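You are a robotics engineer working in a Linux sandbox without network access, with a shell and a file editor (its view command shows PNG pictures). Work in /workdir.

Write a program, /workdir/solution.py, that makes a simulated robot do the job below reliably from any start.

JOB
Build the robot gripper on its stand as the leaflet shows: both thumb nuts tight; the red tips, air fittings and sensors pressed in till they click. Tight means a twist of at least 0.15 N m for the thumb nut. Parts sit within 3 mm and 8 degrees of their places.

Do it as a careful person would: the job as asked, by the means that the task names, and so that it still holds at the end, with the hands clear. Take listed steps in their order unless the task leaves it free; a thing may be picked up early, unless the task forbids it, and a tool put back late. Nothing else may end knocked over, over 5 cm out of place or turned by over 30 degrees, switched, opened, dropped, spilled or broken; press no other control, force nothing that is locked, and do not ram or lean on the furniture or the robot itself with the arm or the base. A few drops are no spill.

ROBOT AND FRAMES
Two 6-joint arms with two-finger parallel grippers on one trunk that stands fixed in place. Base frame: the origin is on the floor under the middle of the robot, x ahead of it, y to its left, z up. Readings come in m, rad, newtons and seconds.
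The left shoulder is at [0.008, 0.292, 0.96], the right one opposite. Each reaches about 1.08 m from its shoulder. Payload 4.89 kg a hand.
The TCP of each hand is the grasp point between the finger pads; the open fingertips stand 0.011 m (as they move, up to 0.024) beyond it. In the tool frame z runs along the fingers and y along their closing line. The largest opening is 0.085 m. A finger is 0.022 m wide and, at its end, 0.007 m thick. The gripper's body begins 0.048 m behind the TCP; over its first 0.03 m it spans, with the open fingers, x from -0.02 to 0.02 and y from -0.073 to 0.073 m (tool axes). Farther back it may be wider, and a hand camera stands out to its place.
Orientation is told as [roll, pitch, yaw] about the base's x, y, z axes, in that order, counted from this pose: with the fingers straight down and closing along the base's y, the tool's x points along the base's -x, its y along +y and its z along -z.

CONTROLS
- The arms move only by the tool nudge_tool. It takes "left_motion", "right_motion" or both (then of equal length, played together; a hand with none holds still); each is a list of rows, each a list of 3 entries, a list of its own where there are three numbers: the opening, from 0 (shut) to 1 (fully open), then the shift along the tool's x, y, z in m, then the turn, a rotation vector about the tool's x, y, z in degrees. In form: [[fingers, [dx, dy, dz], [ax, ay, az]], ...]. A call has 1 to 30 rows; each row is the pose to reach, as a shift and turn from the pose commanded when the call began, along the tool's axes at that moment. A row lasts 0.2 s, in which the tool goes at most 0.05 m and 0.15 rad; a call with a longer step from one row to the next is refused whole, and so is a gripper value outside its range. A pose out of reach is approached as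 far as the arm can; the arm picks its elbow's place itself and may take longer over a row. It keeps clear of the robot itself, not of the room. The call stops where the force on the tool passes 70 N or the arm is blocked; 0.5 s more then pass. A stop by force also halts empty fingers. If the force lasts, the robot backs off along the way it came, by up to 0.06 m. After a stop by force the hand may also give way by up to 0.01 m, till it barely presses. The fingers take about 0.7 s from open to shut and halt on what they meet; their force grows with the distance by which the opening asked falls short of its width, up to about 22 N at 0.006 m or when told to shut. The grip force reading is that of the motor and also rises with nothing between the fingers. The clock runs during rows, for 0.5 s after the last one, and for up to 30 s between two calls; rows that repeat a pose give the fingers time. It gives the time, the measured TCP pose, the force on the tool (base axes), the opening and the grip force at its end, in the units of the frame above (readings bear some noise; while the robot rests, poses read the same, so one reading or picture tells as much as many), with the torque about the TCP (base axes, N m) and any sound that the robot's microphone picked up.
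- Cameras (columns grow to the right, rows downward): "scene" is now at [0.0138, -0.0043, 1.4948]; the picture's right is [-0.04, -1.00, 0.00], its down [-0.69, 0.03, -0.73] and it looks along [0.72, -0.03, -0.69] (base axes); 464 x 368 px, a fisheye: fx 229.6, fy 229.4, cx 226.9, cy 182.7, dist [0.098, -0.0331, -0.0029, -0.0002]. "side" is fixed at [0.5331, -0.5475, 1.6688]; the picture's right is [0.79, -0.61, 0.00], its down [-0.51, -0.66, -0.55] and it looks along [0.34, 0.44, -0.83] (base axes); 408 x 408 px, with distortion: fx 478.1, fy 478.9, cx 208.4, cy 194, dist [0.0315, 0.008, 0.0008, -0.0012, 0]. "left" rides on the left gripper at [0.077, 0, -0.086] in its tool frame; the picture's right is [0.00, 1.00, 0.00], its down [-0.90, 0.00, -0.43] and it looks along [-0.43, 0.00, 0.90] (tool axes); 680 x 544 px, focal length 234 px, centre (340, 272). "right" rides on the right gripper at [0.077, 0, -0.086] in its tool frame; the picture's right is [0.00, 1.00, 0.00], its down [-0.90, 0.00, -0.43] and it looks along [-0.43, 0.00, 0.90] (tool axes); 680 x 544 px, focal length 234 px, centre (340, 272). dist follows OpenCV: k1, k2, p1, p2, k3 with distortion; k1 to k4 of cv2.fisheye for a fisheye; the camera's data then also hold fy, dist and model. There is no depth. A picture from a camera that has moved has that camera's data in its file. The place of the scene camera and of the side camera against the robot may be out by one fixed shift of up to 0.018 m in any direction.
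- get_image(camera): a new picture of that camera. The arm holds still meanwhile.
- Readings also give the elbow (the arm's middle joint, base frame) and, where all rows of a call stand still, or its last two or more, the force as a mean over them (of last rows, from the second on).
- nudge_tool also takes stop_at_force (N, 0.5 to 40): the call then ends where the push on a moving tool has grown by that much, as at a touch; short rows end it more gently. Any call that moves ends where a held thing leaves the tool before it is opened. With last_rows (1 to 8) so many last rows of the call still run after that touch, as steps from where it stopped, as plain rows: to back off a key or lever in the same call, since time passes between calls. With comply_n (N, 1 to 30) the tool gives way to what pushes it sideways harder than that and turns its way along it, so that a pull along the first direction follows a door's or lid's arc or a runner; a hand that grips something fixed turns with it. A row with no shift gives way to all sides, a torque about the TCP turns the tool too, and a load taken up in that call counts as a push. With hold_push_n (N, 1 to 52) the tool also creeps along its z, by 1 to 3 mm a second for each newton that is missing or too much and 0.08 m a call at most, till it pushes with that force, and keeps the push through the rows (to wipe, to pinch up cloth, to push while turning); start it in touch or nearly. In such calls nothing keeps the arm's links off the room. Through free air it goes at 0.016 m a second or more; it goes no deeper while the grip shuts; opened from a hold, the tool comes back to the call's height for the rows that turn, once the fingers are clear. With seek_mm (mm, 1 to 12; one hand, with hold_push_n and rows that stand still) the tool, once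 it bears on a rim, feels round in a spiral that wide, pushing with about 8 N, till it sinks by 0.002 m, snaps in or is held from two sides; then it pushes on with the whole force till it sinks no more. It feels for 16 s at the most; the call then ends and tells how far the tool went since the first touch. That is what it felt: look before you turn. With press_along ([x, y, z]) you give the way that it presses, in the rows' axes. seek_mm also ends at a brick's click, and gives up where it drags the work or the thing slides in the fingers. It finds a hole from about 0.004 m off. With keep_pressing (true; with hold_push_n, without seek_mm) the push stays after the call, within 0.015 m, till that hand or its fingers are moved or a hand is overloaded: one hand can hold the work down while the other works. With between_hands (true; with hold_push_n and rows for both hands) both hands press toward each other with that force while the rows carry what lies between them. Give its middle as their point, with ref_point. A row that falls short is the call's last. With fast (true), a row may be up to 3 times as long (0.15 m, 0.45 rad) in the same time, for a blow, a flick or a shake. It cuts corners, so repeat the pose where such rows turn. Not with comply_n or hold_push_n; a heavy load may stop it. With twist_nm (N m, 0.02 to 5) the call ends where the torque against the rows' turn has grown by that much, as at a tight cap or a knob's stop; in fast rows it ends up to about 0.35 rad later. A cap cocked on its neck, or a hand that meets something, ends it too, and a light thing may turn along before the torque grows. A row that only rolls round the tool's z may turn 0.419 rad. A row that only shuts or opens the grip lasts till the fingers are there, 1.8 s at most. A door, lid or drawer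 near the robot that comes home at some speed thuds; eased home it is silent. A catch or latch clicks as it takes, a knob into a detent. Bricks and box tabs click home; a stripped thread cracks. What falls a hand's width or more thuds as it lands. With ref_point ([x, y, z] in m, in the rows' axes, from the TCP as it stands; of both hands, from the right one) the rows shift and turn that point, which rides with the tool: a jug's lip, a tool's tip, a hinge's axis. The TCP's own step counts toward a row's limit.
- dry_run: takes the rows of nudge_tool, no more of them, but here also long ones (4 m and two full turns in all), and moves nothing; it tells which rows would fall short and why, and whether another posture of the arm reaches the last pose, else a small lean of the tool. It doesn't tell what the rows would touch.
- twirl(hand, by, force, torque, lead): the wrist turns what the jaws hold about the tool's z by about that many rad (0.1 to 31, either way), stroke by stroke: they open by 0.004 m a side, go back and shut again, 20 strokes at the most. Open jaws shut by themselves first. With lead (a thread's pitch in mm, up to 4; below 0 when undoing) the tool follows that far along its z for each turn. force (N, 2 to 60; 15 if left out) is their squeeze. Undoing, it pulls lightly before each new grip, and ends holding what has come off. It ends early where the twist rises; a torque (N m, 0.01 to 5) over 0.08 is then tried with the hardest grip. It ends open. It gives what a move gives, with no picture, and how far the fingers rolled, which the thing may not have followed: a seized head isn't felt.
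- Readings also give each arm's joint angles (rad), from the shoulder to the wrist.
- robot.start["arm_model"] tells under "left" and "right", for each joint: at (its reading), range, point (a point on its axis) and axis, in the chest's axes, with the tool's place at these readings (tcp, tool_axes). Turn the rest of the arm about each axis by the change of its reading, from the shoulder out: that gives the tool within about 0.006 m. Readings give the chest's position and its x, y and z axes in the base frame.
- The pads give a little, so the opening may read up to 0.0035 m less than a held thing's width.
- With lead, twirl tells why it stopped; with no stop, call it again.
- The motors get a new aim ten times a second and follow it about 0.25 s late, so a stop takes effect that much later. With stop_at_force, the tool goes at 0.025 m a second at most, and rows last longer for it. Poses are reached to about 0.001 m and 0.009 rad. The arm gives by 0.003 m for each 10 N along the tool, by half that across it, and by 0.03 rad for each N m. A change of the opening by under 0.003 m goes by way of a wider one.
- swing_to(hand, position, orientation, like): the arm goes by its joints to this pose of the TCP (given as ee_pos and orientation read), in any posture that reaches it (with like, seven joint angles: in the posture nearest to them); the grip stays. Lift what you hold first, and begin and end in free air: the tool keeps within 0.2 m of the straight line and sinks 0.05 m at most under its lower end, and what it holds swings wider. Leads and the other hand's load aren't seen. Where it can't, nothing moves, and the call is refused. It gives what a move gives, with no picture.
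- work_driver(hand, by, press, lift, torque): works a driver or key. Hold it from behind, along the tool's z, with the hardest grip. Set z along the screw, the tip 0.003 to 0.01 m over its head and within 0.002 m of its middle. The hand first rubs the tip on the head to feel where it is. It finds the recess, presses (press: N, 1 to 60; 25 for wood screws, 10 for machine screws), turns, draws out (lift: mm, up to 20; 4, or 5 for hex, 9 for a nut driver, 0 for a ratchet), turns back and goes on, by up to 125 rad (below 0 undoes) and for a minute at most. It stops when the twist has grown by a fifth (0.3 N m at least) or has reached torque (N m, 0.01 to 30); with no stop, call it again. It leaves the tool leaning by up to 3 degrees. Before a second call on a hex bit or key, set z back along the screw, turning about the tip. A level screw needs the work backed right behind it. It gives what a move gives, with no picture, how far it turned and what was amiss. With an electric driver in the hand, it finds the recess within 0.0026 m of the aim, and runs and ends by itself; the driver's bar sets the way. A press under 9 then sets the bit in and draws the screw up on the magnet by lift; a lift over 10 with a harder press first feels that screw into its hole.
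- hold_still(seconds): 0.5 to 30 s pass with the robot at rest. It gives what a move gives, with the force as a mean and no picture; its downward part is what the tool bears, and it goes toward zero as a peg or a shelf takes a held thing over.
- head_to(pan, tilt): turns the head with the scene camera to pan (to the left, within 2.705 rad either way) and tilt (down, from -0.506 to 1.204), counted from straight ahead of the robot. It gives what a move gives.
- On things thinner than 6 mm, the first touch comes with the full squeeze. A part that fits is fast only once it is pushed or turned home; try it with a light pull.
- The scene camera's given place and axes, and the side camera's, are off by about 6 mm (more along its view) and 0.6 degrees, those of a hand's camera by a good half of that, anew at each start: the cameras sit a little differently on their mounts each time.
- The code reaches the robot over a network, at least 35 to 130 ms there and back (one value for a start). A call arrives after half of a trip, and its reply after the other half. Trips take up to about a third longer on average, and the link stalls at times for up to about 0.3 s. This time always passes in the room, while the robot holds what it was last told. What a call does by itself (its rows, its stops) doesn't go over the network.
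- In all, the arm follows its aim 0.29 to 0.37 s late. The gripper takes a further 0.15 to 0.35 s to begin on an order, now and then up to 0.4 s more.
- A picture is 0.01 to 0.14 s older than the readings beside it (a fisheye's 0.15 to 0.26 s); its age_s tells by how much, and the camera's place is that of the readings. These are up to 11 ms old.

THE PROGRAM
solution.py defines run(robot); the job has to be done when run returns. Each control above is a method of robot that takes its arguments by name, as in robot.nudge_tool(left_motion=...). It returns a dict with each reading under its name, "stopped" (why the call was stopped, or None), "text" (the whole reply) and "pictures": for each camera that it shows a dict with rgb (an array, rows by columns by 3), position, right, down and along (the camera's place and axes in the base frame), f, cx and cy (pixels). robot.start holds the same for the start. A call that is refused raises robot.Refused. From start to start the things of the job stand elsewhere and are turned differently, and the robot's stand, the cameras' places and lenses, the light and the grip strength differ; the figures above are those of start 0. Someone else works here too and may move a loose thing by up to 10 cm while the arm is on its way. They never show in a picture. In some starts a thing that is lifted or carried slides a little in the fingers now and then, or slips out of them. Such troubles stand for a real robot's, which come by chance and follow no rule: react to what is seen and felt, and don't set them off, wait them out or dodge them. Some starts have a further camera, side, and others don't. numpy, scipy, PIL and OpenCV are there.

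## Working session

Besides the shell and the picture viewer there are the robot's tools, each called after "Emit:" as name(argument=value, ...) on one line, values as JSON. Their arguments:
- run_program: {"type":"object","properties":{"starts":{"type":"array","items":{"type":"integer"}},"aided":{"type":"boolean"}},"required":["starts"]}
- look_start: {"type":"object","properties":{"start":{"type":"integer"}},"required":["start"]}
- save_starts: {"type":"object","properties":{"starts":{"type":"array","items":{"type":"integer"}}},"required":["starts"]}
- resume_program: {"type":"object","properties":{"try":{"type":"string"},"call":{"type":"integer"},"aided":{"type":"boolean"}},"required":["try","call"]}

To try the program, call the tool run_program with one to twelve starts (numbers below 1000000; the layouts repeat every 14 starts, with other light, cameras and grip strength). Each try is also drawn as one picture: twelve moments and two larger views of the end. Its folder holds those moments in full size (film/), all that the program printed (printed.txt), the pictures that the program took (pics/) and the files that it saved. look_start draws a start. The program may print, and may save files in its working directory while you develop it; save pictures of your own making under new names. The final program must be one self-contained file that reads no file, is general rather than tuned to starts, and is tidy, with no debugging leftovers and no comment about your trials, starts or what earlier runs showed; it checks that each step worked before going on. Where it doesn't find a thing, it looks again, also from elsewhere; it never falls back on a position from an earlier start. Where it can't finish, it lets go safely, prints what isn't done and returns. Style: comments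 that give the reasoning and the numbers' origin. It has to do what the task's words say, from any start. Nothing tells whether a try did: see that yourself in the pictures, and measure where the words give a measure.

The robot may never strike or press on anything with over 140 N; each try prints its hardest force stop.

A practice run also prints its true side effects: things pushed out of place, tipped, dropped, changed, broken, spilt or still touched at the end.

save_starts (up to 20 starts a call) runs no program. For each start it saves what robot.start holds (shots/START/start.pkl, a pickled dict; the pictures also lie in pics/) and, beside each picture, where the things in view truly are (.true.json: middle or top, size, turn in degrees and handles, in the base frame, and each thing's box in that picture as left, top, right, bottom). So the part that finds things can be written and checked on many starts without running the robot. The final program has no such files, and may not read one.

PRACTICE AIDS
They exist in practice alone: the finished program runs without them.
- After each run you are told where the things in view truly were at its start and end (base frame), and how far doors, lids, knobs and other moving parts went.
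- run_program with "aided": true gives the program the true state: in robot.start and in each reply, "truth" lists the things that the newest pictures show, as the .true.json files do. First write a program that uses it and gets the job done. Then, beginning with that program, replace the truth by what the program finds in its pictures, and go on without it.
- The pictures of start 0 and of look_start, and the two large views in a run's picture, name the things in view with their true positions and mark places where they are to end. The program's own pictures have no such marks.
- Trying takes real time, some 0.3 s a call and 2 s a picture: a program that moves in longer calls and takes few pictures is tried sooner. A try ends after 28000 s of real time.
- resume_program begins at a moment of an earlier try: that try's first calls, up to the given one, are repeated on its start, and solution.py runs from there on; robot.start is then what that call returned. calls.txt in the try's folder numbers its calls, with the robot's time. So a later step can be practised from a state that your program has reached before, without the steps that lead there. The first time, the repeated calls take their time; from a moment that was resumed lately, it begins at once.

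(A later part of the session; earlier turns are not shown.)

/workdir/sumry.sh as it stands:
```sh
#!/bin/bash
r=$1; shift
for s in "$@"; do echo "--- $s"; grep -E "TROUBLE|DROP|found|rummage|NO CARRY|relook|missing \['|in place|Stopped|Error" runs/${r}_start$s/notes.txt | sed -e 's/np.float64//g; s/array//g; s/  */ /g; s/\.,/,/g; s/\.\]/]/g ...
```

Emit:
run_program(starts=[14,16,17,20,25,29,33,36,51,52], aided=true)

```text
start 14: the program ran to its end; ended at 116 s after 54 calls; force stops 0; side effects: none; picture: runs/022_start14/film.png
truly, at the start (base frame, m): adapter plate middle [0.82, 0.253, 0.747], turned -74.0 degrees; gripper housing middle [0.921, 0.159, 0.758], turned -96.0 degrees; pinion middle [0.676, -0.001, 0.75], turned -23.0 degrees; cover plate middle [0.741, 0.11, 0.756], turned -117.0 degrees; short dowel middle [0.832, -0.317, 0.754], turned -128.0 degrees; toothed rack middle [0.663, 0.224, 0.757], turned 18.0 degrees; spacer collar middle [0.628, 0.126, 0.744], turned -130.0 degrees; gripper finger middle [1.032, -0.334, 0.77], turned -23.0 degrees; short dowel middle [0.802, -0.294, 0.754], turned -35.0 degrees; toothed rack middle [1.046, 0.228, 0.757], turned 116.0 degrees; spacer collar middle [0.693, -0.153, 0.744], turned -48.0 degrees; gripper finger middle [1.076, -0.396, 0.77], turned -78.0 degrees; thumb nut middle [0.695, -0.267, 0.749], turned 68.0 degrees; finger tip middle [0.768, -0.403, 0.751], turned 134.0 degrees; air fitting middle [0.754, -0.158, 0.759], turned 172.0 degrees; jaw sensor middle [0.861, -0.411, 0.764], turned -87.0 degrees
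truly, at the end (base frame, m): adapter plate middle [0.82, 0.253, 0.747], turned -74.0 degrees; gripper housing middle [0.921, 0.159, 0.758], turned -96.0 degrees; pinion middle [0.676, -0.001, 0.75], turned -23.0 degrees; cover plate middle [0.741, 0.11, 0.756], turned -117.0 degrees; short dowel middle [0.832, -0.317, 0.754], turned -128.0 degrees; toothed rack middle [0.663, 0.224, 0.757], turned 18.0 degrees; spacer collar middle [0.628, 0.126, 0.744], turned -130.0 degrees; gripper finger middle [1.032, -0.334, 0.77], turned -23.0 degrees; short dowel middle [0.802, -0.294, 0.754], turned -35.0 degrees; toothed rack middle [1.046, 0.228, 0.757], turned 116.0 degrees; spacer collar middle [0.693, -0.153, 0.744], turned -48.0 degrees; gripper finger middle [1.076, -0.396, 0.77], turned -78.0 degrees; thumb nut middle [0.695, -0.267, 0.749], turned 68.0 degrees; finger tip middle [0.768, -0.403, 0.751], turned 134.0 degrees; air fitting middle [0.754, -0.158, 0.759], turned 172.0 degrees; jaw sensor middle [0.861, -0.411, 0.764], turned -87.0 degrees
UNDONE ['dowel'] calls 54

start 16: the program ran to its end; ended at 1538 s after 628 calls; force stops 0; side effects: none; picture: runs/022_start16/film.png
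truly, at the start (base frame, m): adapter plate middle [0.809, 0.224, 0.747], turned -91.0 degrees; gripper housing middle [0.924, 0.26, 0.758], turned -88.0 degrees; pinion middle [0.972, 0.432, 0.75], turned 171.0 degrees; cover plate middle [0.735, 0.19, 0.756], turned -90.0 degrees; short dowel middle [0.714, -0.289, 0.754], turned 82.0 degrees; toothed rack middle [0.641, 0.264, 0.757], turned -14.0 degrees; spacer collar middle [0.657, 0.186, 0.744], turned 65.0 degrees; gripper finger middle [0.779, 0.004, 0.77], turned -122.0 degrees; short dowel middle [0.846, -0.161, 0.754], turned 124.0 degrees; toothed rack middle [1.036, 0.362, 0.757], turned -45.0 degrees; spacer collar middle [0.709, -0.197, 0.744], turned -85.0 degrees; gripper finger middle [0.835, -0.094, 0.77], turned 98.0 degrees; thumb nut middle [0.689, -0.1, 0.749], turned 3.0 degrees; finger tip middle [0.776, -0.15, 0.751], turned -101.0 degrees; air fitting middle [0.954, -0.125, 0.759], turned -178.0 degrees; jaw sensor middle [0.924, 0.042, 0.764], turned 111.0 degrees
truly, at the end (base frame, m): adapter plate middle [0.855, 0.06, 0.777], turned -90.0 degrees; gripper housing middle [0.854, 0.059, 0.802], turned -90.0 degrees; pinion middle [0.855, 0.06, 0.812], turned 66.0 degrees; cover plate middle [0.855, 0.06, 0.818], turned 90.0 degrees; short dowel middle [0.855, 0.082, 0.768], turned 126.0 degrees; toothed rack middle [0.87, 0.059, 0.819], turned -90.0 degrees; spacer collar middle [0.854, 0.107, 0.826], turned 83.0 degrees; gripper finger middle [0.862, 0.04, 0.853], turned -90.0 degrees; short dowel middle [0.855, 0.038, 0.768], turned 154.0 degrees; toothed rack middle [0.84, 0.06, 0.819], turned 90.0 degrees; spacer collar middle [0.855, 0.013, 0.826], turned -27.0 degrees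; gripper finger middle [0.847, 0.078, 0.853], turned 90.0 degrees; thumb nut middle [0.855, 0.013, 0.84], turned 5.0 degrees; finger tip middle [0.852, 0.04, 0.877], turned -90.0 degrees; air fitting middle [0.84, -0.016, 0.807], turned -119.0 degrees; jaw sensor middle [0.868, -0.016, 0.808], turned 20.0 degrees
UNDONE [] calls 628

start 17: the program ran to its end; ended at 1286 s after 495 calls; force stops 0; side effects: none; picture: runs/022_start17/film.png
truly, at the start (base frame, m): adapter plate middle [1.04, 0.487, 0.747], turned 63.0 degrees; gripper housing middle [0.903, 0.392, 0.758], turned -103.0 degrees; pinion middle [0.917, 0.524, 0.75], turned 79.0 degrees; cover plate middle [0.763, 0.327, 0.756], turned -61.0 degrees; short dowel middle [0.671, 0.017, 0.754], turned 103.0 degrees; toothed rack middle [0.677, 0.362, 0.757], turned 98.0 degrees; spacer collar middle [1.064, -0.103, 0.744], turned 9.0 degrees; gripper finger middle [0.684, 0.133, 0.77], turned -154.0 degrees; short dowel middle [0.94, 0.068, 0.754], turned -34.0 degrees; toothed rack middle [0.828, 0.534, 0.757], turned 7.0 degrees; spacer collar middle [0.73, -0.163, 0.744], turned -157.0 degrees; gripper finger middle [0.746, 0.184, 0.77], turned -127.0 degrees; thumb nut middle [0.748, 0.064, 0.749], turned 55.0 degrees; finger tip middle [0.797, -0.155, 0.751], turned 168.0 degrees; air fitting middle [0.859, -0.145, 0.759], turned 140.0 degrees; jaw sensor middle [0.881, -0.021, 0.764], turned -59.0 degrees
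truly, at the end (base frame, m): adapter plate middle [0.856, 0.16, 0.777], turned 90.0 degrees; gripper housing middle [0.855, 0.159, 0.802], turned 90.0 degrees; pinion middle [0.855, 0.16, 0.812], turned 50.0 degrees; cover plate middle [0.855, 0.16, 0.818], turned -90.0 degrees; short dowel middle [0.855, 0.182, 0.768], turned 43.0 degrees; toothed rack middle [0.871, 0.159, 0.819], turned -90.0 degrees; spacer collar middle [0.855, 0.113, 0.826], turned 142.0 degrees; gripper finger middle [0.847, 0.179, 0.853], turned 91.0 degrees; short dowel middle [0.855, 0.138, 0.768], turned -140.0 degrees; toothed rack middle [0.84, 0.16, 0.819], turned 91.0 degrees; spacer collar middle [0.855, 0.207, 0.826], turned -112.0 degrees; gripper finger middle [0.863, 0.14, 0.853], turned -90.0 degrees; thumb nut middle [0.855, 0.113, 0.84], turned 43.0 degrees; finger tip middle [0.858, 0.179, 0.877], turned 91.0 degrees; air fitting middle [0.842, 0.084, 0.807], turned -177.0 degrees; jaw sensor middle [0.87, 0.084, 0.808], turned -89.0 degrees
UNDONE [] calls 495

start 20: the program ran to its end; ended at 1327 s after 510 calls; force stops 0; side effects: none; picture: runs/022_start20/film.png
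truly, at the start (base frame, m): adapter plate middle [0.728, 0.326, 0.747], turned -44.0 degrees; gripper housing middle [0.921, 0.264, 0.758], turned -98.0 degrees; pinion middle [0.718, -0.096, 0.75], turned -93.0 degrees; cover plate middle [0.736, 0.152, 0.756], turned -97.0 degrees; short dowel middle [0.821, 0.106, 0.754], turned 120.0 degrees; toothed rack middle [0.833, 0.241, 0.757], turned -59.0 degrees; spacer collar middle [0.731, 0.039, 0.744], turned 14.0 degrees; gripper finger middle [0.854, -0.111, 0.77], turned -55.0 degrees; short dowel middle [0.869, -0.3, 0.754], turned 145.0 degrees; toothed rack middle [1.071, 0.324, 0.757], turned 49.0 degrees; spacer collar middle [0.778, -0.148, 0.744], turned -96.0 degrees; gripper finger middle [0.781, -0.192, 0.77], turned 132.0 degrees; thumb nut middle [0.783, 0.057, 0.749], turned 158.0 degrees; finger tip middle [0.864, -0.172, 0.751], turned -119.0 degrees; air fitting middle [0.735, -0.027, 0.759], turned -105.0 degrees; jaw sensor middle [0.751, -0.292, 0.764], turned 153.0 degrees
truly, at the end (base frame, m): adapter plate middle [0.855, 0.01, 0.777], turned -90.0 degrees; gripper housing middle [0.855, 0.01, 0.802], turned 90.0 degrees; pinion middle [0.855, 0.01, 0.812], turned -80.0 degrees; cover plate middle [0.855, 0.01, 0.818], turned -90.0 degrees; short dowel middle [0.855, -0.012, 0.768], turned 59.0 degrees; toothed rack middle [0.871, 0.01, 0.819], turned -90.0 degrees; spacer collar middle [0.855, 0.057, 0.826], turned 55.0 degrees; gripper finger middle [0.863, -0.008, 0.853], turned -90.0 degrees; short dowel middle [0.855, 0.032, 0.768], turned -170.0 degrees; toothed rack middle [0.84, 0.01, 0.819], turned 90.0 degrees; spacer collar middle [0.855, -0.037, 0.826], turned -37.0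 degrees; gripper finger middle [0.848, 0.029, 0.853], turned 90.0 degrees; thumb nut middle [0.855, -0.037, 0.84], turned 161.0 degrees; finger tip middle [0.853, -0.008, 0.877], turned -90.0 degrees; air fitting middle [0.841, -0.065, 0.807], turned -45.0 degrees; jaw sensor middle [0.841, 0.085, 0.808], turned 139.0 degrees
UNDONE [] calls 510

start 25: the program ran to its end; ended at 1221 s after 486 calls; force stops 0; side effects: none; picture: runs/022_start25/film.png
truly, at the start (base frame, m): adapter plate middle [0.764, 0.332, 0.747], turned -166.0 degrees; gripper housing middle [0.925, 0.215, 0.758], turned -92.0 degrees; pinion middle [0.744, -0.091, 0.75], turned -179.0 degrees; cover plate middle [0.712, 0.151, 0.756], turned -95.0 degrees; short dowel middle [0.913, -0.081, 0.754], turned -93.0 degrees; toothed rack middle [0.897, 0.363, 0.757], turned -119.0 degrees; spacer collar middle [0.788, -0.009, 0.744], turned 105.0 degrees; gripper finger middle [0.862, -0.112, 0.77], turned -173.0 degrees; short dowel middle [0.808, -0.303, 0.754], turned 26.0 degrees; toothed rack middle [1.0, 0.294, 0.757], turned -98.0 degrees; spacer collar middle [0.664, -0.057, 0.744], turned 86.0 degrees; gripper finger middle [1.055, -0.327, 0.77], turned 129.0 degrees; thumb nut middle [0.785, 0.155, 0.749], turned -117.0 degrees; finger tip middle [1.014, -0.383, 0.751], turned 71.0 degrees; air fitting middle [0.854, -0.198, 0.759], turned 36.0 degrees; jaw sensor middle [0.742, -0.371, 0.764], turned 103.0 degrees
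truly, at the end (base frame, m): adapter plate middle [0.855, 0.01, 0.777], turned 90.0 degrees; gripper housing middle [0.855, 0.01, 0.802], turned -90.0 degrees; pinion middle [0.855, 0.01, 0.812], turned -173.0 degrees; cover plate middle [0.854, 0.011, 0.818], turned -90.0 degrees; short dowel middle [0.855, -0.012, 0.768], turned -58.0 degrees; toothed rack middle [0.84, 0.009, 0.819], turned 90.0 degrees; spacer collar middle [0.855, -0.037, 0.826], turned 126.0 degrees; gripper finger middle [0.863, -0.01, 0.853], turned -90.0 degrees; short dowel middle [0.855, 0.032, 0.768], turned 71.0 degrees; toothed rack middle [0.87, 0.009, 0.819], turned -90.0 degrees; spacer collar middle [0.855, 0.056, 0.826], turned 128.0 degrees; gripper finger middle [0.848, 0.028, 0.853], turned 90.0 degrees; thumb nut middle [0.855, 0.057, 0.84], turned -134.0 degrees; finger tip middle [0.858, 0.028, 0.877], turned 90.0 degrees; air fitting middle [0.841, -0.065, 0.807], turned 110.0 degrees; jaw sensor middle [0.841, 0.085, 0.808], turned 88.0 degrees
UNDONE [] calls 486

start 29: the program ran to its end; ended at 1347 s after 546 calls; force stops 0; side effects: none; picture: runs/022_start29/film.png
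truly, at the start (base frame, m): adapter plate middle [0.663, 0.104, 0.747], turned -103.0 degrees; gripper housing middle [0.866, 0.324, 0.758], turned -89.0 degrees; pinion middle [1.102, 0.39, 0.75], turned 127.0 degrees; cover plate middle [0.685, 0.25, 0.756], turned -103.0 degrees; short dowel middle [0.725, -0.153, 0.754], turned -160.0 degrees; toothed rack middle [0.747, 0.403, 0.757], turned -178.0 degrees; spacer collar middle [0.975, -0.176, 0.744], turned -108.0 degrees; gripper finger middle [0.68, 0.001, 0.77], turned 37.0 degrees; short dowel middle [0.816, 0.018, 0.754], turned 94.0 degrees; toothed rack middle [0.913, 0.449, 0.757], turned -17.0 degrees; spacer collar middle [0.736, -0.195, 0.744], turned -50.0 degrees; gripper finger middle [1.014, -0.24, 0.77], turned 101.0 degrees; thumb nut middle [0.921, 0.098, 0.749], turned -66.0 degrees; finger tip middle [0.777, 0.221, 0.751], turned -43.0 degrees; air fitting middle [0.804, -0.1, 0.759], turned 86.0 degrees; jaw sensor middle [0.801, -0.053, 0.764], turned 103.0 degrees
truly, at the end (base frame, m): adapter plate middle [0.855, 0.111, 0.777], turned -90.0 degrees; gripper housing middle [0.855, 0.11, 0.802], turned 90.0 degrees; pinion middle [0.855, 0.111, 0.812], turned 142.0 degrees; cover plate middle [0.855, 0.11, 0.818], turned 90.0 degrees; short dowel middle [0.855, 0.132, 0.768], turned 140.0 degrees; toothed rack middle [0.87, 0.11, 0.819], turned -90.0 degrees; spacer collar middle [0.855, 0.063, 0.826], turned -70.0 degrees; gripper finger middle [0.862, 0.091, 0.853], turned -90.0 degrees; short dowel middle [0.855, 0.088, 0.768], turned 5.0 degrees; toothed rack middle [0.839, 0.11, 0.819], turned 90.0 degrees; spacer collar middle [0.854, 0.157, 0.826], turned 8.0 degrees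; gripper finger middle [0.847, 0.128, 0.853], turned 90.0 degrees; thumb nut middle [0.855, 0.063, 0.84], turned -94.0 degrees; finger tip middle [0.852, 0.091, 0.877], turned -90.0 degrees; air fitting middle [0.841, 0.035, 0.807], turned -155.0 degrees; jaw sensor middle [0.869, 0.035, 0.808], turned 74.0 degrees
UNDONE [] calls 546

start 33: the program ran to its end; ended at 113 s after 54 calls; force stops 0; side effects: none; picture: runs/022_start33/film.png
truly, at the start (base frame, m): adapter plate middle [0.841, 0.261, 0.747], turned -93.0 degrees; gripper housing middle [0.924, 0.259, 0.758], turned -89.0 degrees; pinion middle [1.082, 0.297, 0.75], turned -50.0 degrees; cover plate middle [0.687, 0.199, 0.756], turned -114.0 degrees; short dowel middle [0.717, -0.105, 0.754], turned 10.0 degrees; toothed rack middle [0.833, 0.352, 0.757], turned -16.0 degrees; spacer collar middle [1.094, -0.225, 0.744], turned 162.0 degrees; gripper finger middle [0.762, -0.154, 0.77], turned -45.0 degrees; short dowel middle [0.75, -0.026, 0.754], turned -107.0 degrees; toothed rack middle [0.753, 0.392, 0.757], turned 173.0 degrees; spacer collar middle [0.711, 0.051, 0.744], turned 138.0 degrees; gripper finger middle [0.85, -0.115, 0.77], turned -112.0 degrees; thumb nut middle [0.682, -0.089, 0.749], turned 71.0 degrees; finger tip middle [0.69, -0.204, 0.751], turned 166.0 degrees; air fitting middle [0.813, -0.208, 0.759], turned 136.0 degrees; jaw sensor middle [0.701, -0.139, 0.764], turned 119.0 degrees
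truly, at the end (base frame, m): adapter plate middle [0.841, 0.261, 0.747], turned -93.0 degrees; gripper housing middle [0.924, 0.259, 0.758], turned -89.0 degrees; pinion middle [1.082, 0.297, 0.75], turned -50.0 degrees; cover plate middle [0.687, 0.199, 0.756], turned -114.0 degrees; short dowel middle [0.717, -0.105, 0.754], turned 10.0 degrees; toothed rack middle [0.833, 0.352, 0.757], turned -16.0 degrees; spacer collar middle [1.094, -0.225, 0.744], turned 162.0 degrees; gripper finger middle [0.762, -0.154, 0.77], turned -45.0 degrees; short dowel middle [0.75, -0.026, 0.754], turned -107.0 degrees; toothed rack middle [0.753, 0.392, 0.757], turned 173.0 degrees; spacer collar middle [0.711, 0.051, 0.744], turned 138.0 degrees; gripper finger middle [0.85, -0.115, 0.77], turned -112.0 degrees; thumb nut middle [0.682, -0.089, 0.749], turned 71.0 degrees; finger tip middle [0.69, -0.204, 0.751], turned 166.0 degrees; air fitting middle [0.813, -0.208, 0.759], turned 136.0 degrees; jaw sensor middle [0.701, -0.139, 0.764], turned 119.0 degrees
UNDONE ['dowel'] calls 54

start 36: the program ran to its end; ended at 1291 s after 495 calls; force stops 0; side effects: none; picture: runs/022_start36/film.png
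truly, at the start (base frame, m): adapter plate middle [0.971, 0.53, 0.747], turned 16.0 degrees; gripper housing middle [0.87, 0.35, 0.758], turned -48.0 degrees; pinion middle [0.998, 0.406, 0.75], turned -140.0 degrees; cover plate middle [0.699, 0.296, 0.756], turned -122.0 degrees; short dowel middle [0.872, -0.058, 0.745], turned 94.0 degrees; toothed rack middle [0.789, 0.523, 0.757], turned -34.0 degrees; spacer collar middle [0.694, -0.117, 0.744], turned 86.0 degrees; gripper finger middle [1.032, -0.151, 0.77], turned 157.0 degrees; short dowel middle [0.859, 0.047, 0.754], turned 29.0 degrees; toothed rack middle [0.858, 0.508, 0.757], turned 62.0 degrees; spacer collar middle [0.704, 0.146, 0.744], turned 114.0 degrees; gripper finger middle [0.74, 0.067, 0.77], turned 178.0 degrees; thumb nut middle [0.804, -0.084, 0.749], turned 109.0 degrees; finger tip middle [0.807, 0.006, 0.751], turned 35.0 degrees; air fitting middle [0.998, -0.102, 0.759], turned -117.0 degrees; jaw sensor middle [0.918, 0.185, 0.764], turned 146.0 degrees
truly, at the end (base frame, m): adapter plate middle [0.855, 0.16, 0.777], turned -90.0 degrees; gripper housing middle [0.855, 0.16, 0.802], turned -90.0 degrees; pinion middle [0.855, 0.16, 0.812], turned 146.0 degrees; cover plate middle [0.855, 0.16, 0.818], turned 90.0 degrees; short dowel middle [0.855, 0.182, 0.768], turned 1.0 degrees; toothed rack middle [0.839, 0.16, 0.819], turned 90.0 degrees; spacer collar middle [0.854, 0.207, 0.826], turned 144.0 degrees; gripper finger middle [0.847, 0.179, 0.853], turned 90.0 degrees; short dowel middle [0.855, 0.138, 0.768], turned -31.0 degrees; toothed rack middle [0.871, 0.16, 0.819], turned -90.0 degrees; spacer collar middle [0.855, 0.113, 0.826], turned 143.0 degrees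; gripper finger middle [0.863, 0.141, 0.853], turned -90.0 degrees; thumb nut middle [0.855, 0.207, 0.84], turned 122.0 degrees; finger tip middle [0.853, 0.141, 0.877], turned -90.0 degrees; air fitting middle [0.869, 0.235, 0.807], turned -11.0 degrees; jaw sensor middle [0.869, 0.085, 0.808], turned 72.0 degrees
UNDONE [] calls 495

start 51: the program ran to its end; ended at 1273 s after 479 calls; force stops 0; side effects: none; picture: runs/022_start51/film.png
truly, at the start (base frame, m): adapter plate middle [0.882, 0.278, 0.747], turned 79.0 degrees; gripper housing middle [0.972, 0.302, 0.758], turned -89.0 degrees; pinion middle [0.835, 0.054, 0.75], turned -131.0 degrees; cover plate middle [0.789, 0.279, 0.756], turned -82.0 degrees; short dowel middle [0.833, 0.011, 0.754], turned 94.0 degrees; toothed rack middle [0.89, 0.443, 0.757], turned -20.0 degrees; spacer collar middle [0.759, 0.159, 0.744], turned -27.0 degrees; gripper finger middle [0.905, -0.142, 0.77], turned -25.0 degrees; short dowel middle [0.753, 0.08, 0.754], turned 77.0 degrees; toothed rack middle [0.7, 0.361, 0.757], turned 57.0 degrees; spacer collar middle [0.841, 0.129, 0.744], turned -76.0 degrees; gripper finger middle [0.692, 0.142, 0.77], turned 149.0 degrees; thumb nut middle [0.748, -0.058, 0.749], turned -49.0 degrees; finger tip middle [0.83, -0.029, 0.751], turned 59.0 degrees; air fitting middle [0.743, 0.031, 0.759], turned 160.0 degrees; jaw sensor middle [0.783, 0.037, 0.764], turned -132.0 degrees
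truly, at the end (base frame, m): adapter plate middle [0.905, 0.11, 0.777], turned -91.0 degrees; gripper housing middle [0.905, 0.109, 0.802], turned -90.0 degrees; pinion middle [0.905, 0.11, 0.812], turned -114.0 degrees; cover plate middle [0.905, 0.11, 0.818], turned -90.0 degrees; short dowel middle [0.905, 0.088, 0.768], turned 53.0 degrees; toothed rack middle [0.92, 0.111, 0.819], turned -90.0 degrees; spacer collar middle [0.905, 0.157, 0.826], turned 1.0 degrees; gripper finger middle [0.897, 0.13, 0.853], turned 91.0 degrees; short dowel middle [0.905, 0.132, 0.768], turned 2.0 degrees; toothed rack middle [0.889, 0.111, 0.819], turned 91.0 degrees; spacer collar middle [0.905, 0.063, 0.826], turned -75.0 degrees; gripper finger middle [0.913, 0.091, 0.853], turned -90.0 degrees; thumb nut middle [0.905, 0.157, 0.84], turned -46.0 degrees; finger tip middle [0.902, 0.091, 0.877], turned 90.0 degrees; air fitting middle [0.918, 0.184, 0.807], turned -123.0 degrees; jaw sensor middle [0.919, 0.034, 0.808], turned 3.0 degrees
UNDONE [] calls 479

start 52: the program ran to its end; ended at 1313 s after 537 calls; force stops 0; side effects: none; picture: runs/022_start52/film.png
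truly, at the start (base frame, m): adapter plate middle [0.92, 0.399, 0.747], turned 72.0 degrees; gripper housing middle [0.989, 0.192, 0.758], turned -138.0 degrees; pinion middle [1.051, 0.096, 0.75], turned 173.0 degrees; cover plate middle [0.854, 0.234, 0.756], turned -136.0 degrees; short dowel middle [0.647, -0.309, 0.754], turned 161.0 degrees; toothed rack middle [0.957, 0.284, 0.757], turned -131.0 degrees; spacer collar middle [0.904, 0.105, 0.744], turned 82.0 degrees; gripper finger middle [0.671, 0.261, 0.77], turned -52.0 degrees; short dowel middle [0.674, -0.272, 0.754], turned 71.0 degrees; toothed rack middle [1.074, 0.323, 0.757], turned 144.0 degrees; spacer collar middle [0.644, 0.016, 0.744], turned -95.0 degrees; gripper finger middle [0.731, 0.151, 0.77], turned -54.0 degrees; thumb nut middle [0.597, -0.13, 0.749], turned 118.0 degrees; finger tip middle [0.603, 0.183, 0.751], turned -149.0 degrees; air fitting middle [0.595, -0.036, 0.759], turned 170.0 degrees; jaw sensor middle [0.471, -0.078, 0.764], turned -58.0 degrees
truly, at the end (base frame, m): adapter plate middle [0.788, 0.074, 0.777], turned 45.0 degrees; gripper housing middle [0.788, 0.075, 0.802], turned -135.0 degrees; pinion middle [0.789, 0.075, 0.812], turned -168.0 degrees; cover plate middle [0.789, 0.074, 0.818], turned -135.0 degrees; short dowel middle [0.804, 0.09, 0.768], turned -169.0 degrees; toothed rack middle [0.797, 0.061, 0.819], turned -135.0 degrees; spacer collar middle [0.822, 0.107, 0.826], turned -128.0 degrees; gripper finger middle [0.797, 0.094, 0.853], turned 44.0 degrees; short dowel middle [0.773, 0.059, 0.768], turned 116.0 degrees; toothed rack middle [0.778, 0.086, 0.819], turned 45.0 degrees; spacer collar middle [0.756, 0.041, 0.826], turned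 -95.0 degrees; gripper finger middle [0.778, 0.053, 0.853], turned -134.0 degrees; thumb nut middle [0.822, 0.107, 0.84], turned 118.0 degrees; finger tip middle [0.771, 0.06, 0.877], turned -134.0 degrees; air fitting middle [0.851, 0.118, 0.807], turned -129.0 degrees; jaw sensor middle [0.745, 0.012, 0.808], turned -12.0 degrees
UNDONE [] calls 537
```

```bash
cd /workdir && cat runs/022_start14/notes.txt | cut -c1-250 | tail -30; echo ------; cat runs/022_start33/notes.txt | cut -c1-250 | tail -30; echo; cat runs/022_start14/printed.txt | tail; cat runs/022_start33/printed.txt | tail
```

```text
Stopped: the cameras could not be calibrated on the stand
Not mounted: dowel, dowel, adapter plate, housing, pinion, rack, rack, cover plate, collar, collar, thumb nut, thumb nut, finger, finger, red tip, red tip, air fitting, air fitting, sensor, sensor
------
Stopped: the cameras could not be calibrated on the stand
Not mounted: dowel, dowel, adapter plate, housing, pinion, rack, rack, cover plate, collar, collar, thumb nut, thumb nut, finger, finger, red tip, red tip, air fitting, air fitting, sensor, sensor

UNDONE ['dowel'] calls 54
UNDONE ['dowel'] calls 54
```

```bash
cd /workdir && ./sumry.sh 022 16 17 20 25 29 36 51 52 2>&1 | cut -c1-220 | head -80; wc -l src/*.py
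```

```text
--- 16
[157] TROUBLE the fingers didn't get the pinion [971.5 432.3 778.5]
[167] found [('pinion', ([988, 378, 748]), ([0, 0, 1]), (0.73))]
[226] TROUBLE the rack slipped out of the fingers [878. 381. 809.5]
[236] found [('rack', ([860, 382, 751]), ([0, 0, 1]), (0.69))]
[268] TROUBLE the cover plate slipped out of the fingers [772.8 148.9 890.3]
[282] rummage 1.37 0.64 [736.13 188.54 755.66] [-0.01 -0.01 1. ]
[282] found [('cover plate', ([736, 189, 756]), ([-0.01, -0.01, 1. ]), (0.64))]
[306] relook [('cover plate', ([819, 342, 744]), ([0, 0, 1]), 0.69)]
--- 17
--- 20
--- 25
--- 29
--- 36
--- 51
--- 52
[157] relook [('pinion', ([820, 328, 748]), ([0, 0, 1]), 0.71)]
    18 src/dev_cap.py
    63 src/dev_drop.py
    23 src/dev_drop2.py
    27 src/dev_exp.py
    55 src/dev_log.py
    35 src/dev_mess.py
    19 src/dev_survey.py
   225 src/p0_geo.py
   193 src/p1_parts.py
   213 src/p2_view.py
   336 src/p3_find.py
   223 src/p4_arm.py
   339 src/p5_cell.py
   200 src/p6_plan.py
    34 src/p7_job.py
   363 src/p8_act.py
    15 src/p9_run.py
  2381 total
```

```bash
cd /workdir && cat src/p5_cell.py
```

```text
# ---------------------------------------------------------------- the workplace

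MARGIN = 0.02           # kept from everything on the way, since fast rows cut corners
SLACK = 0.006           # of the arm's length is never used: near a straight elbow it moves badly


class Cell:
    """What is known of the workplace, and how the hands get about and look round in it."""

    def __init__(self, robot):
        self.robot = robot
        self.hands = [Hand(robot, "right"), Hand(robot, "left")]
        self.stand = self.leaflet = self.riser = None       # their poses
        self.things = []        # loose and mounted parts
        self.lost = {}          # where a missing part of each kind was last known to be
        self.failed_picks = []  # tool poses not to be tried again,
        self.ghosts = []        # and places where a part seemed to be but wasn't
        self.surveyed = False

    def solids(self, hand=None, but=None):
        """Everything there is to run into or to hide a thing, for one hand."""
        pieces = [ROOM.solids_at(self.stand), STAND.solids_at(self.stand), LEAFLET.solids_at(self.leaflet)]
        pieces += [t.solids() for t in self.things if t is not but and all(t is not h.load for h in self.hands)]
        if self.riser is not None:
            pieces.append(RISER.solids_at(self.riser))
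        if hand:
            pieces += [IDLE_HAND.solids_at(self.home(h)) for h in self.hands if h is not hand]
            if not self.surveyed:
                pieces.append(UNSEEN.solids_at(self.stand))
                if self.lost:       # a fallen part may lie on top of what is built
                    pieces += [t.kind.shape.solids_at(raised(t.pose, 0.03)) for t in self.things if t.mounted]
                    pieces.append(STAND.solids_at(raised(self.stand, 0.03)))
        return np.concatenate(pieces)

    def blinds(self):
        """The big things that hide parts of the table."""
        return np.concatenate([STAND.solids_at(self.stand), LEAFLET.solids_at(self.leaflet)])

    def outward(self, hand, point):
        return unit(point[:2] - hand.shoulder[:2])

    def route(self, hand, goal):
        """Up, across and down to goal: the lowest way that is clear, straight or else by a point in
        front of the stand, which leads round the leaflet. Only going up from the start or down to
        the goal may the hand be as near to things as it is there. Across, an empty hand stays over
        the tallest part everywhere, since someone may have moved one."""
        known, balls = self.solids(hand), hand.balls()
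        with_unseen = np.concatenate([known, UNSEEN.solids_at(self.stand)])
        at_start, at_goal = (hand.clearance(T, known, balls) for T in (hand.aim, goal))

        def clear(A, B, solids, needed):
            poses = np.array(hand.line(A, B, 0.018, 0.055)[::-1] + [A])
            return hand.slack(poses).min() > 0 and all(hand.clearance(T, solids, balls) > needed - 2 * MM for T in poses)

        def at_height(T, z):
            T = raised(T, max(0, z - T[2, 3]))
            for _ in range(20):
                if hand.posture(T)[0] >= SLACK - MM:
                    break
                T = shifted(T, np.r_[-0.004 * self.outward(hand, T[:3, 3]), 0])
            return T

        low, halfway = min(hand.aim[2, 3], goal[2, 3]), hand.line(hand.aim, goal)
        halfway = halfway[len(halfway) // 2][:3, :3]
        # Each choice has its price, in metres of height.
        vias = [(0.03, [])] + [(0.12, [frame(halfway, apply(self.stand, np.array([x, y, 0])))])
                               for x, y in ((0, -0.15), (0.3, -0.05), (-0.3, -0.05), (0.15, -0.3), (-0.15, -0.3))]
        if hand.load:       # it is turned while still low, till 13 cm before the goal; from some side it comes in lowest
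            back = (hand.aim - goal)[:3, 3] * [1, 1, 0]
            for turn in (0, 0.7, -0.7, 1.4, -1.4, 2.1, -2.1):
                aside = spin(turn * UP) @ unit(back) * (0.13 if turn else min(0.13, norm(back)))
                vias.append((0.02 * abs(turn), [raised(shifted(goal, aside), low - goal[2, 3])]))
        margins = [(0, MARGIN), (0.08 if hand.load else 0.3, 0.4 * MARGIN)]
        starts = [(0, hand.aim)]
        if not hand.load and at_start < MARGIN:     # beside the wall, going up gains no room
            starts.append((0.3, shifted(hand.aim, np.r_[-0.07 * self.outward(hand, hand.aim[:3, 3]), 0])))
        heights = [(h, low + h) for h in np.arange(0, 0.31, 0.01 if hand.load else 0.02)]
        for way in sorted(itertools.product(heights, starts, vias, margins), key=lambda w: sum(price for price, _ in w)):
            z, start, via, margin = (choice for _, choice in way)
            corners = [hand.aim] + [at_height(T, z) for T in [start] + via + [goal]] + [goal]
            rules = [(known, min(margin, at_start))] + [(with_unseen, margin)] * (len(via) + 1) + [(known, min(margin, at_goal))]
            legs = list(zip(corners, corners[1:], rules))
            if all(clear(A, B, *rule) for A, B, rule in legs[-2::-1] + legs[-1:]):
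                stride = ROW_SHIFT / 2 if hand.load or margin < MARGIN else ROW_SHIFT      # short rows cut corners less
                lines = [hand.line(A, B, stride) for A, B, _ in legs if sum(apart(A, B)) > 1e-6]
                # Each corner is given twice, so that the lagging arm gets there before it goes on.
                poses = [T for line in lines for T in line + line[-1:]] or [goal]
                return self.sag(hand, poses, low) if hand.load else poses
        raise NoWay(f"no clear way for the {hand.side} hand")

    def sag(self, hand, poses, low):
        """The way of a load, let down toward the height low as far as it stays clear. Should the load
        slip, it then falls only a little, and onto the flat table: the climb ends before the
        stand, whose edges would throw it far."""
        solids, balls, over_stand, needed = self.solids(hand), hand.balls(), OVER_STAND.solids_at(self.stand), []
        for T in poses:
            if gap(balls_at(T @ hand.hold, hand.load.kind.balls), over_stand) > 0.01:
                for lower in (raised(T, z - T[2, 3]) for z in np.arange(low, T[2, 3], 0.01)[::-1]):
                    if hand.slack(lower) <= 0 or hand.clearance(lower, solids, balls) < MARGIN:
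                        break
                    T = lower
            needed.append(T[2, 3])
        way, rows = [hand.aim] * 2, np.arange(len(poses))
        for row, T in zip(rows, poses):
            # It is up one row early, and climbs 4 cm a row.
            T = raised(T, min(0, (needed - 0.04 * np.maximum(0, np.abs(rows - row) - 1)).max() - T[2, 3]))
            if any(sum(apart(T, before)) > 1e-6 for before in way[-2:]):
                way.append(T)
        return way[2:] or poses[-1:]

    def travel(self, hand, goal):
        """Takes a hand to goal; the other one first gets out of the way."""
        for other in self.hands:
            if other is not hand:
                self.park(other)
        hand.follow(self.route(hand, goal))

    def home(self, hand):
        """Where a hand waits: high up before its own shoulder, away from the table's middle and the wall."""
        poses = [frame(DOWN, hand.shoulder + [0.4, aside * hand.outward, 0.14]) for aside in (0.03, -0.05, -0.13)]
        room = ROOM.solids_at(self.stand)
        return next((T for T in poses if gap(hand.link_balls(T), room) > 2 * MARGIN), poses[-1])

    def park(self, hand):
        if apart(hand.aim, self.home(hand))[0] > 0.02:
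            hand.follow(self.route(hand, self.home(hand)))

    # -- looking

    def camera_at(self, hand, eye, yaw, lean):
        """The tool's pose that has its camera at eye; lean counts away from the shoulder."""
        R = tool_axes(yaw, lean * self.outward(hand, eye))
        return frame(R, eye - R @ CAMERA[:3, 3])

    def find_stand(self):
        """Looks ahead with both hands. Nothing is known of the room yet, so they only go up, back
        and inward from where they are; and only if that fails do they turn to the sides."""
        for heading in (0.0, 0.5, -0.5):
            views, fits = [], []
            for hand in self.hands:
                yaw = heading - 0.4 * hand.outward
                hand.opening = FULL
                hand.go(frame(tool_axes(yaw, 0.5 * np.array([math.cos(yaw), math.sin(yaw)])),
                              np.clip(hand.aim[:3, 3], [0, -0.3, 1.13], [0.56, 0.3, 2])))
                views.append(hand.view())
            for guess in itertools.chain(*map(stand_guesses, views)):
                for hand in self.hands:
                    hand.lens.fix = np.zeros(7)
                x, found = fit_stand(guess, views, [6, 4, 3, 2, 2])
                fits.append((found, x, [hand.lens.fix for hand in self.hands]))
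            found, x, fixes = max(fits, key=lambda f: f[0])
            if found > 0.52:     # the stand shows 0.6 to 0.8 of its edges, other things under 0.5
                self.stand = flat(*x)
                for hand, fix in zip(self.hands, fixes):
                    hand.lens.fix = fix
                self.leaflet = place_leaflet(views, self.stand @ flat(0, 124 * MM, 0))
                return views
        raise Trouble("the stand was not found")

    def calibrate(self, hand):
        """Pictures of the stand from near and far with the hand turned all ways: only so does the
        stand's place come apart from the errors of the camera's mount."""
        solids, balls, views = self.solids(hand), gripper_balls(FULL), []
        target = apply(self.stand, np.array([0, 0, 0.03]))
        heading = hand.posture(frame(DOWN, target))[1]
        for turn, distance in ((2.6, 0.2), (1.5, 0.28), (0.5, 0.2), (-0.5, 0.28), (-1.5, 0.2), (-2.6, 0.28)):
            for lean, back, slant in itertools.product(np.arange(0, 50, 8) * DEG, (0, 0.025), (-0.3, -0.5, 0)):
                yaw, away = heading + turn, self.outward(hand, target)
                eye = target - (distance + back) * tool_axes(yaw, lean * away) @ unit(np.array([slant, 0, 1]))
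                goal = self.camera_at(hand, eye, yaw, lean)
                if hand.slack(goal) > 2 * SLACK and hand.clearance(goal, solids, balls) > MARGIN:
                    with contextlib.suppress(NoWay):
                        self.travel(hand, goal)
                        views.append(hand.view())
                        break
        return views

    def look_at(self, hand, points, count, height, earlier=()):
        """Takes count pictures from about height over the table, each time from the pose that adds
        most to what is seen of points: a near view counts more, one from a used direction less."""
        solids, balls, blinds = self.solids(hand), gripper_balls(FULL), self.solids()[2:]

        def rays(eye):
            return unit(eye - points), ~hidden(blinds, points, eye) * np.exp(-(norm(eye - points, axis=1) / height / 1.6) ** 2)

        def still_wanted(direction, taken):
            return np.prod([1 - np.minimum(1, 1.5 * worth) * (0.5 + 0.5 * np.exp(((direction * d).sum(1) - 1) / 0.06))
                            for d, worth in taken], axis=0)

        def seen_from(sight):
            direction, worth = rays(sight.eye())
            return direction, worth * sight.shows(sight.project(points))

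        options, taken, views = [], [seen_from(v) for v in earlier], []
        low, high = points.min(0) - 0.09, points.max(0) + 0.09
        for x, y in itertools.product(spaced(low[0], high[0], 0.07), spaced(low[1], high[1], 0.07)):
            eye = np.array([x, y, self.stand[2, 3] + height])
            if self.lost and norm(eye[:2] - self.stand[:2, 3]) < 0.12:
                eye[2] += 0.07
            direction, worth = rays(eye)
            for yaw, lean in itertools.product(np.arange(0, 360, 45) * DEG, (0, 0.35, 0.7)):
                sight = Sight(hand.lens, self.camera_at(hand, eye, yaw, lean))
                if hand.slack(sight.tool) > 2 * SLACK:
                    options.append((sight.tool, direction, worth * sight.shows(sight.project(points))))
        while options and len(views) < count:
            gains = [(worth * still_wanted(direction, taken)).sum() / (1 + 0.1 * apart(T, hand.aim)[1])
                     for T, direction, worth in options]
            options = [options[i] for i in np.argsort(gains)]
            while options and hand.clearance(options[-1][0], solids, balls) < MARGIN:
                options.pop()
            if options:
                with contextlib.suppress(NoWay):
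                    hand.opening = FULL
                    self.travel(hand, options.pop()[0])
                    views.append(hand.view())
                    taken.append(seen_from(views[-1]))
        return views

    def table_points(self, step):
        """A grid of points over the table."""
        x, y = np.meshgrid(np.arange(-0.422, 0.423, step), np.arange(-0.256, 0.32, step))
        return apply(self.stand, np.dstack([x, y, 0 * x]))

    def open_points(self, step):
        """Those on which a part can lie, as a list."""
        P = self.table_points(step).reshape(-1, 3) + 5 * MM * UP
        return P[depth_in(self.blinds(), P).min(1) > 0]

    def ground(self, step):
        """The grid over the table, lifted onto all that stands on it but the leaflet."""
        return onto(np.delete(self.solids()[2:], len(STAND.planes), 0), self.table_points(step))

    def sights(self, step):
        """Points just over all the places where a part can come to lie."""
        P = self.ground(step).reshape(-1, 3) + 5 * MM * UP
        return P[depth_in(LEAFLET.solids_at(self.leaflet), P)[:, 0] > 0]

    def nearer_hand(self, point):
        return min(self.hands, key=lambda h: norm(point[:2] - h.shoulder[:2]))

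    def loose(self, kind):
        return [t for t in self.things if t.kind is kind and not t.mounted]

    def lose(self, thing, near):
        self.things.remove(thing)
        self.lost[thing.kind] = near

    def missing(self):
        return [k for k in KINDS + [STRIP] for _ in range(k.count - sum(t.kind is k for t in self.things))]

    def read_table(self, views, near=None):
        """Adds the missing parts that these pictures show, on the whole table or round one point.
        Known ones are first looked for in their places, and count as missing if they have gone."""
        self.leaflet = place_leaflet(views[::len(views) // 8 | 1], self.leaflet)       # a falling part can shove it
        table, blinds, grid = self.open_points(0.02) - 5 * MM * UP, self.blinds(), self.table_points(2 * MM)
        for view in views:
            view.read_colours(table[~hidden(blinds, table, view.eye()) & (norm(table - view.eye(), axis=1) < 0.45)])
        if near is not None:
            inside = norm((grid - near)[..., :2], axis=2) < 0.2
            grid = grid[inside.any(1)][:, inside.any(0)]
        for thing in [t for t in self.things if t.sure and not t.mounted and (near is None or norm((t.middle() - near)[:2]) < 0.13)]:
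            cover = self.solids(but=thing)[2:]
            showing = best_views(views, thing.middle() * [1, 1, 0] + TABLE_Z * UP, cover, 4)
            if len(showing) > 1 and thing.confirm(showing, cover) < 0.45:
                self.lose(thing, thing.middle())
        self.things += detect(views, grid, LEAFLET.solids_at(self.leaflet), self.solids()[2:], self.missing())
        for cover in self.loose(COVER):
            if self.riser is None and cover.pose[2, 3] > TABLE_Z + RISE / 2:
                self.riser = raised(cover.pose, -RISE)

    def rummage(self, kind, views, least):
        """Adds a missing part that lies askew or on top of something, or stands out too little, if
        the pictures show one that is worth least. A part is worth 1 to 1.6, the best of the rest about 0.9."""
        grid, ground, cover = self.table_points(2 * MM), self.ground(2 * MM), self.solids()[2:]
        known = [(STAND, self.stand), (LEAFLET, self.leaflet)] + [(t.kind.shape, t.pose) for t in self.things]
        known += [(RISER, self.riser)] * (self.riser is not None)
        fields = {view: strange_edges(view, kind, known, cover) for view in views}
        likely = (occupancy(views, grid + 6 * MM * UP, LEAFLET.solids_at(self.leaflet))[0] > 0.3) | (ground - grid).any(2)
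        found = []
        for row, column in itertools.product(range(0, grid.shape[0], 72), range(0, grid.shape[1], 72)):
            tile = np.s_[row:row + 72:2, column:column + 72]        # 14 cm square
            spots = ground[tile][likely[tile]]
            near = best_views(views, spots.mean(0), cover, 6) if len(spots) > 15 else []
            if len(near) > 2:
                found += hunt(kind, near, [fields[view] for view in near], ground, spots, cover)
        for worth, thing in sorted(found, key=lambda f: -f[0]):
            if worth > least and not thing.overlaps(cover) and all(norm(thing.middle() - p) > 0.012 for p in self.ghosts):
                note("rummage", worth, thing.match, thing.middle() / MM, thing.pose[2, :3])
                if all(norm(thing.middle() - T[:3, 3]) > 0.04 for T in self.failed_picks):
                    bed_down(thing, best_views(views, thing.middle(), cover, 4), cover, self.stand[2, 3])
                return self.things.append(thing)

    def look_round(self, near):
        """Reads the table round a point anew; the stand, if it is near, takes more pictures."""
        self.surveyed = False
        points = self.sights(0.02)
        points = points[np.argsort(norm((points - near)[:, :2], axis=1))[:150]]     # within 14 cm
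        views = self.look_at(self.nearer_hand(near), points, 4 if norm((near - self.stand[:3, 3])[:2]) > 0.2 else 6, 0.2)
        self.read_table(views, near)
        return views

    def search(self, kind, views=None):
        """Looks for a missing part: where it was lost, then over each half of the table, then from lower."""
        if views is None:
            views = self.look_round(self.lost[kind]) if kind in self.lost else []
        self.surveyed = False
        if views and kind in self.missing():
            self.rummage(kind, views, 1.08)
        for height in (0.24, 0.19):
            if kind in self.missing():
                points = self.sights(0.03)
                for hand in sorted(self.hands, key=lambda h: -apart(h.aim, self.home(h))[0]):
                    views = views + self.look_at(hand, points[[self.nearer_hand(p) is hand for p in points]], 7, height, views)
                self.read_table(views)
            if kind in self.missing():
                self.rummage(kind, views, 0.92)
        self.surveyed = True

    def survey(self):
        """Finds the stand, calibrates both cameras on it, and finds the parts."""
        first, views = self.find_stand(), []
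        for hand in self.hands:
            own = self.calibrate(hand)
            x, _ = fit_stand(np.r_[self.stand[:3, 3], unspin(self.stand)[2]],
                             own + [v for v in first if v.lens is hand.lens], [16, 12, 8, 6, 4, 3, 2, 2])
            self.stand, points = flat(*x), self.open_points(0.04)
            views += own
            views += self.look_at(hand, points[[self.nearer_hand(p) is hand for p in points]], 5, 0.24, views)
        x, found = fit_stand(x, views, [3, 2, 2])
        if found < 0.5:
            raise Trouble("the cameras could not be calibrated on the stand")
        self.stand = flat(*x)
        self.read_table(views)
        for kind in KINDS:
            if kind in self.missing():
                self.search(kind)
        self.surveyed = True
```

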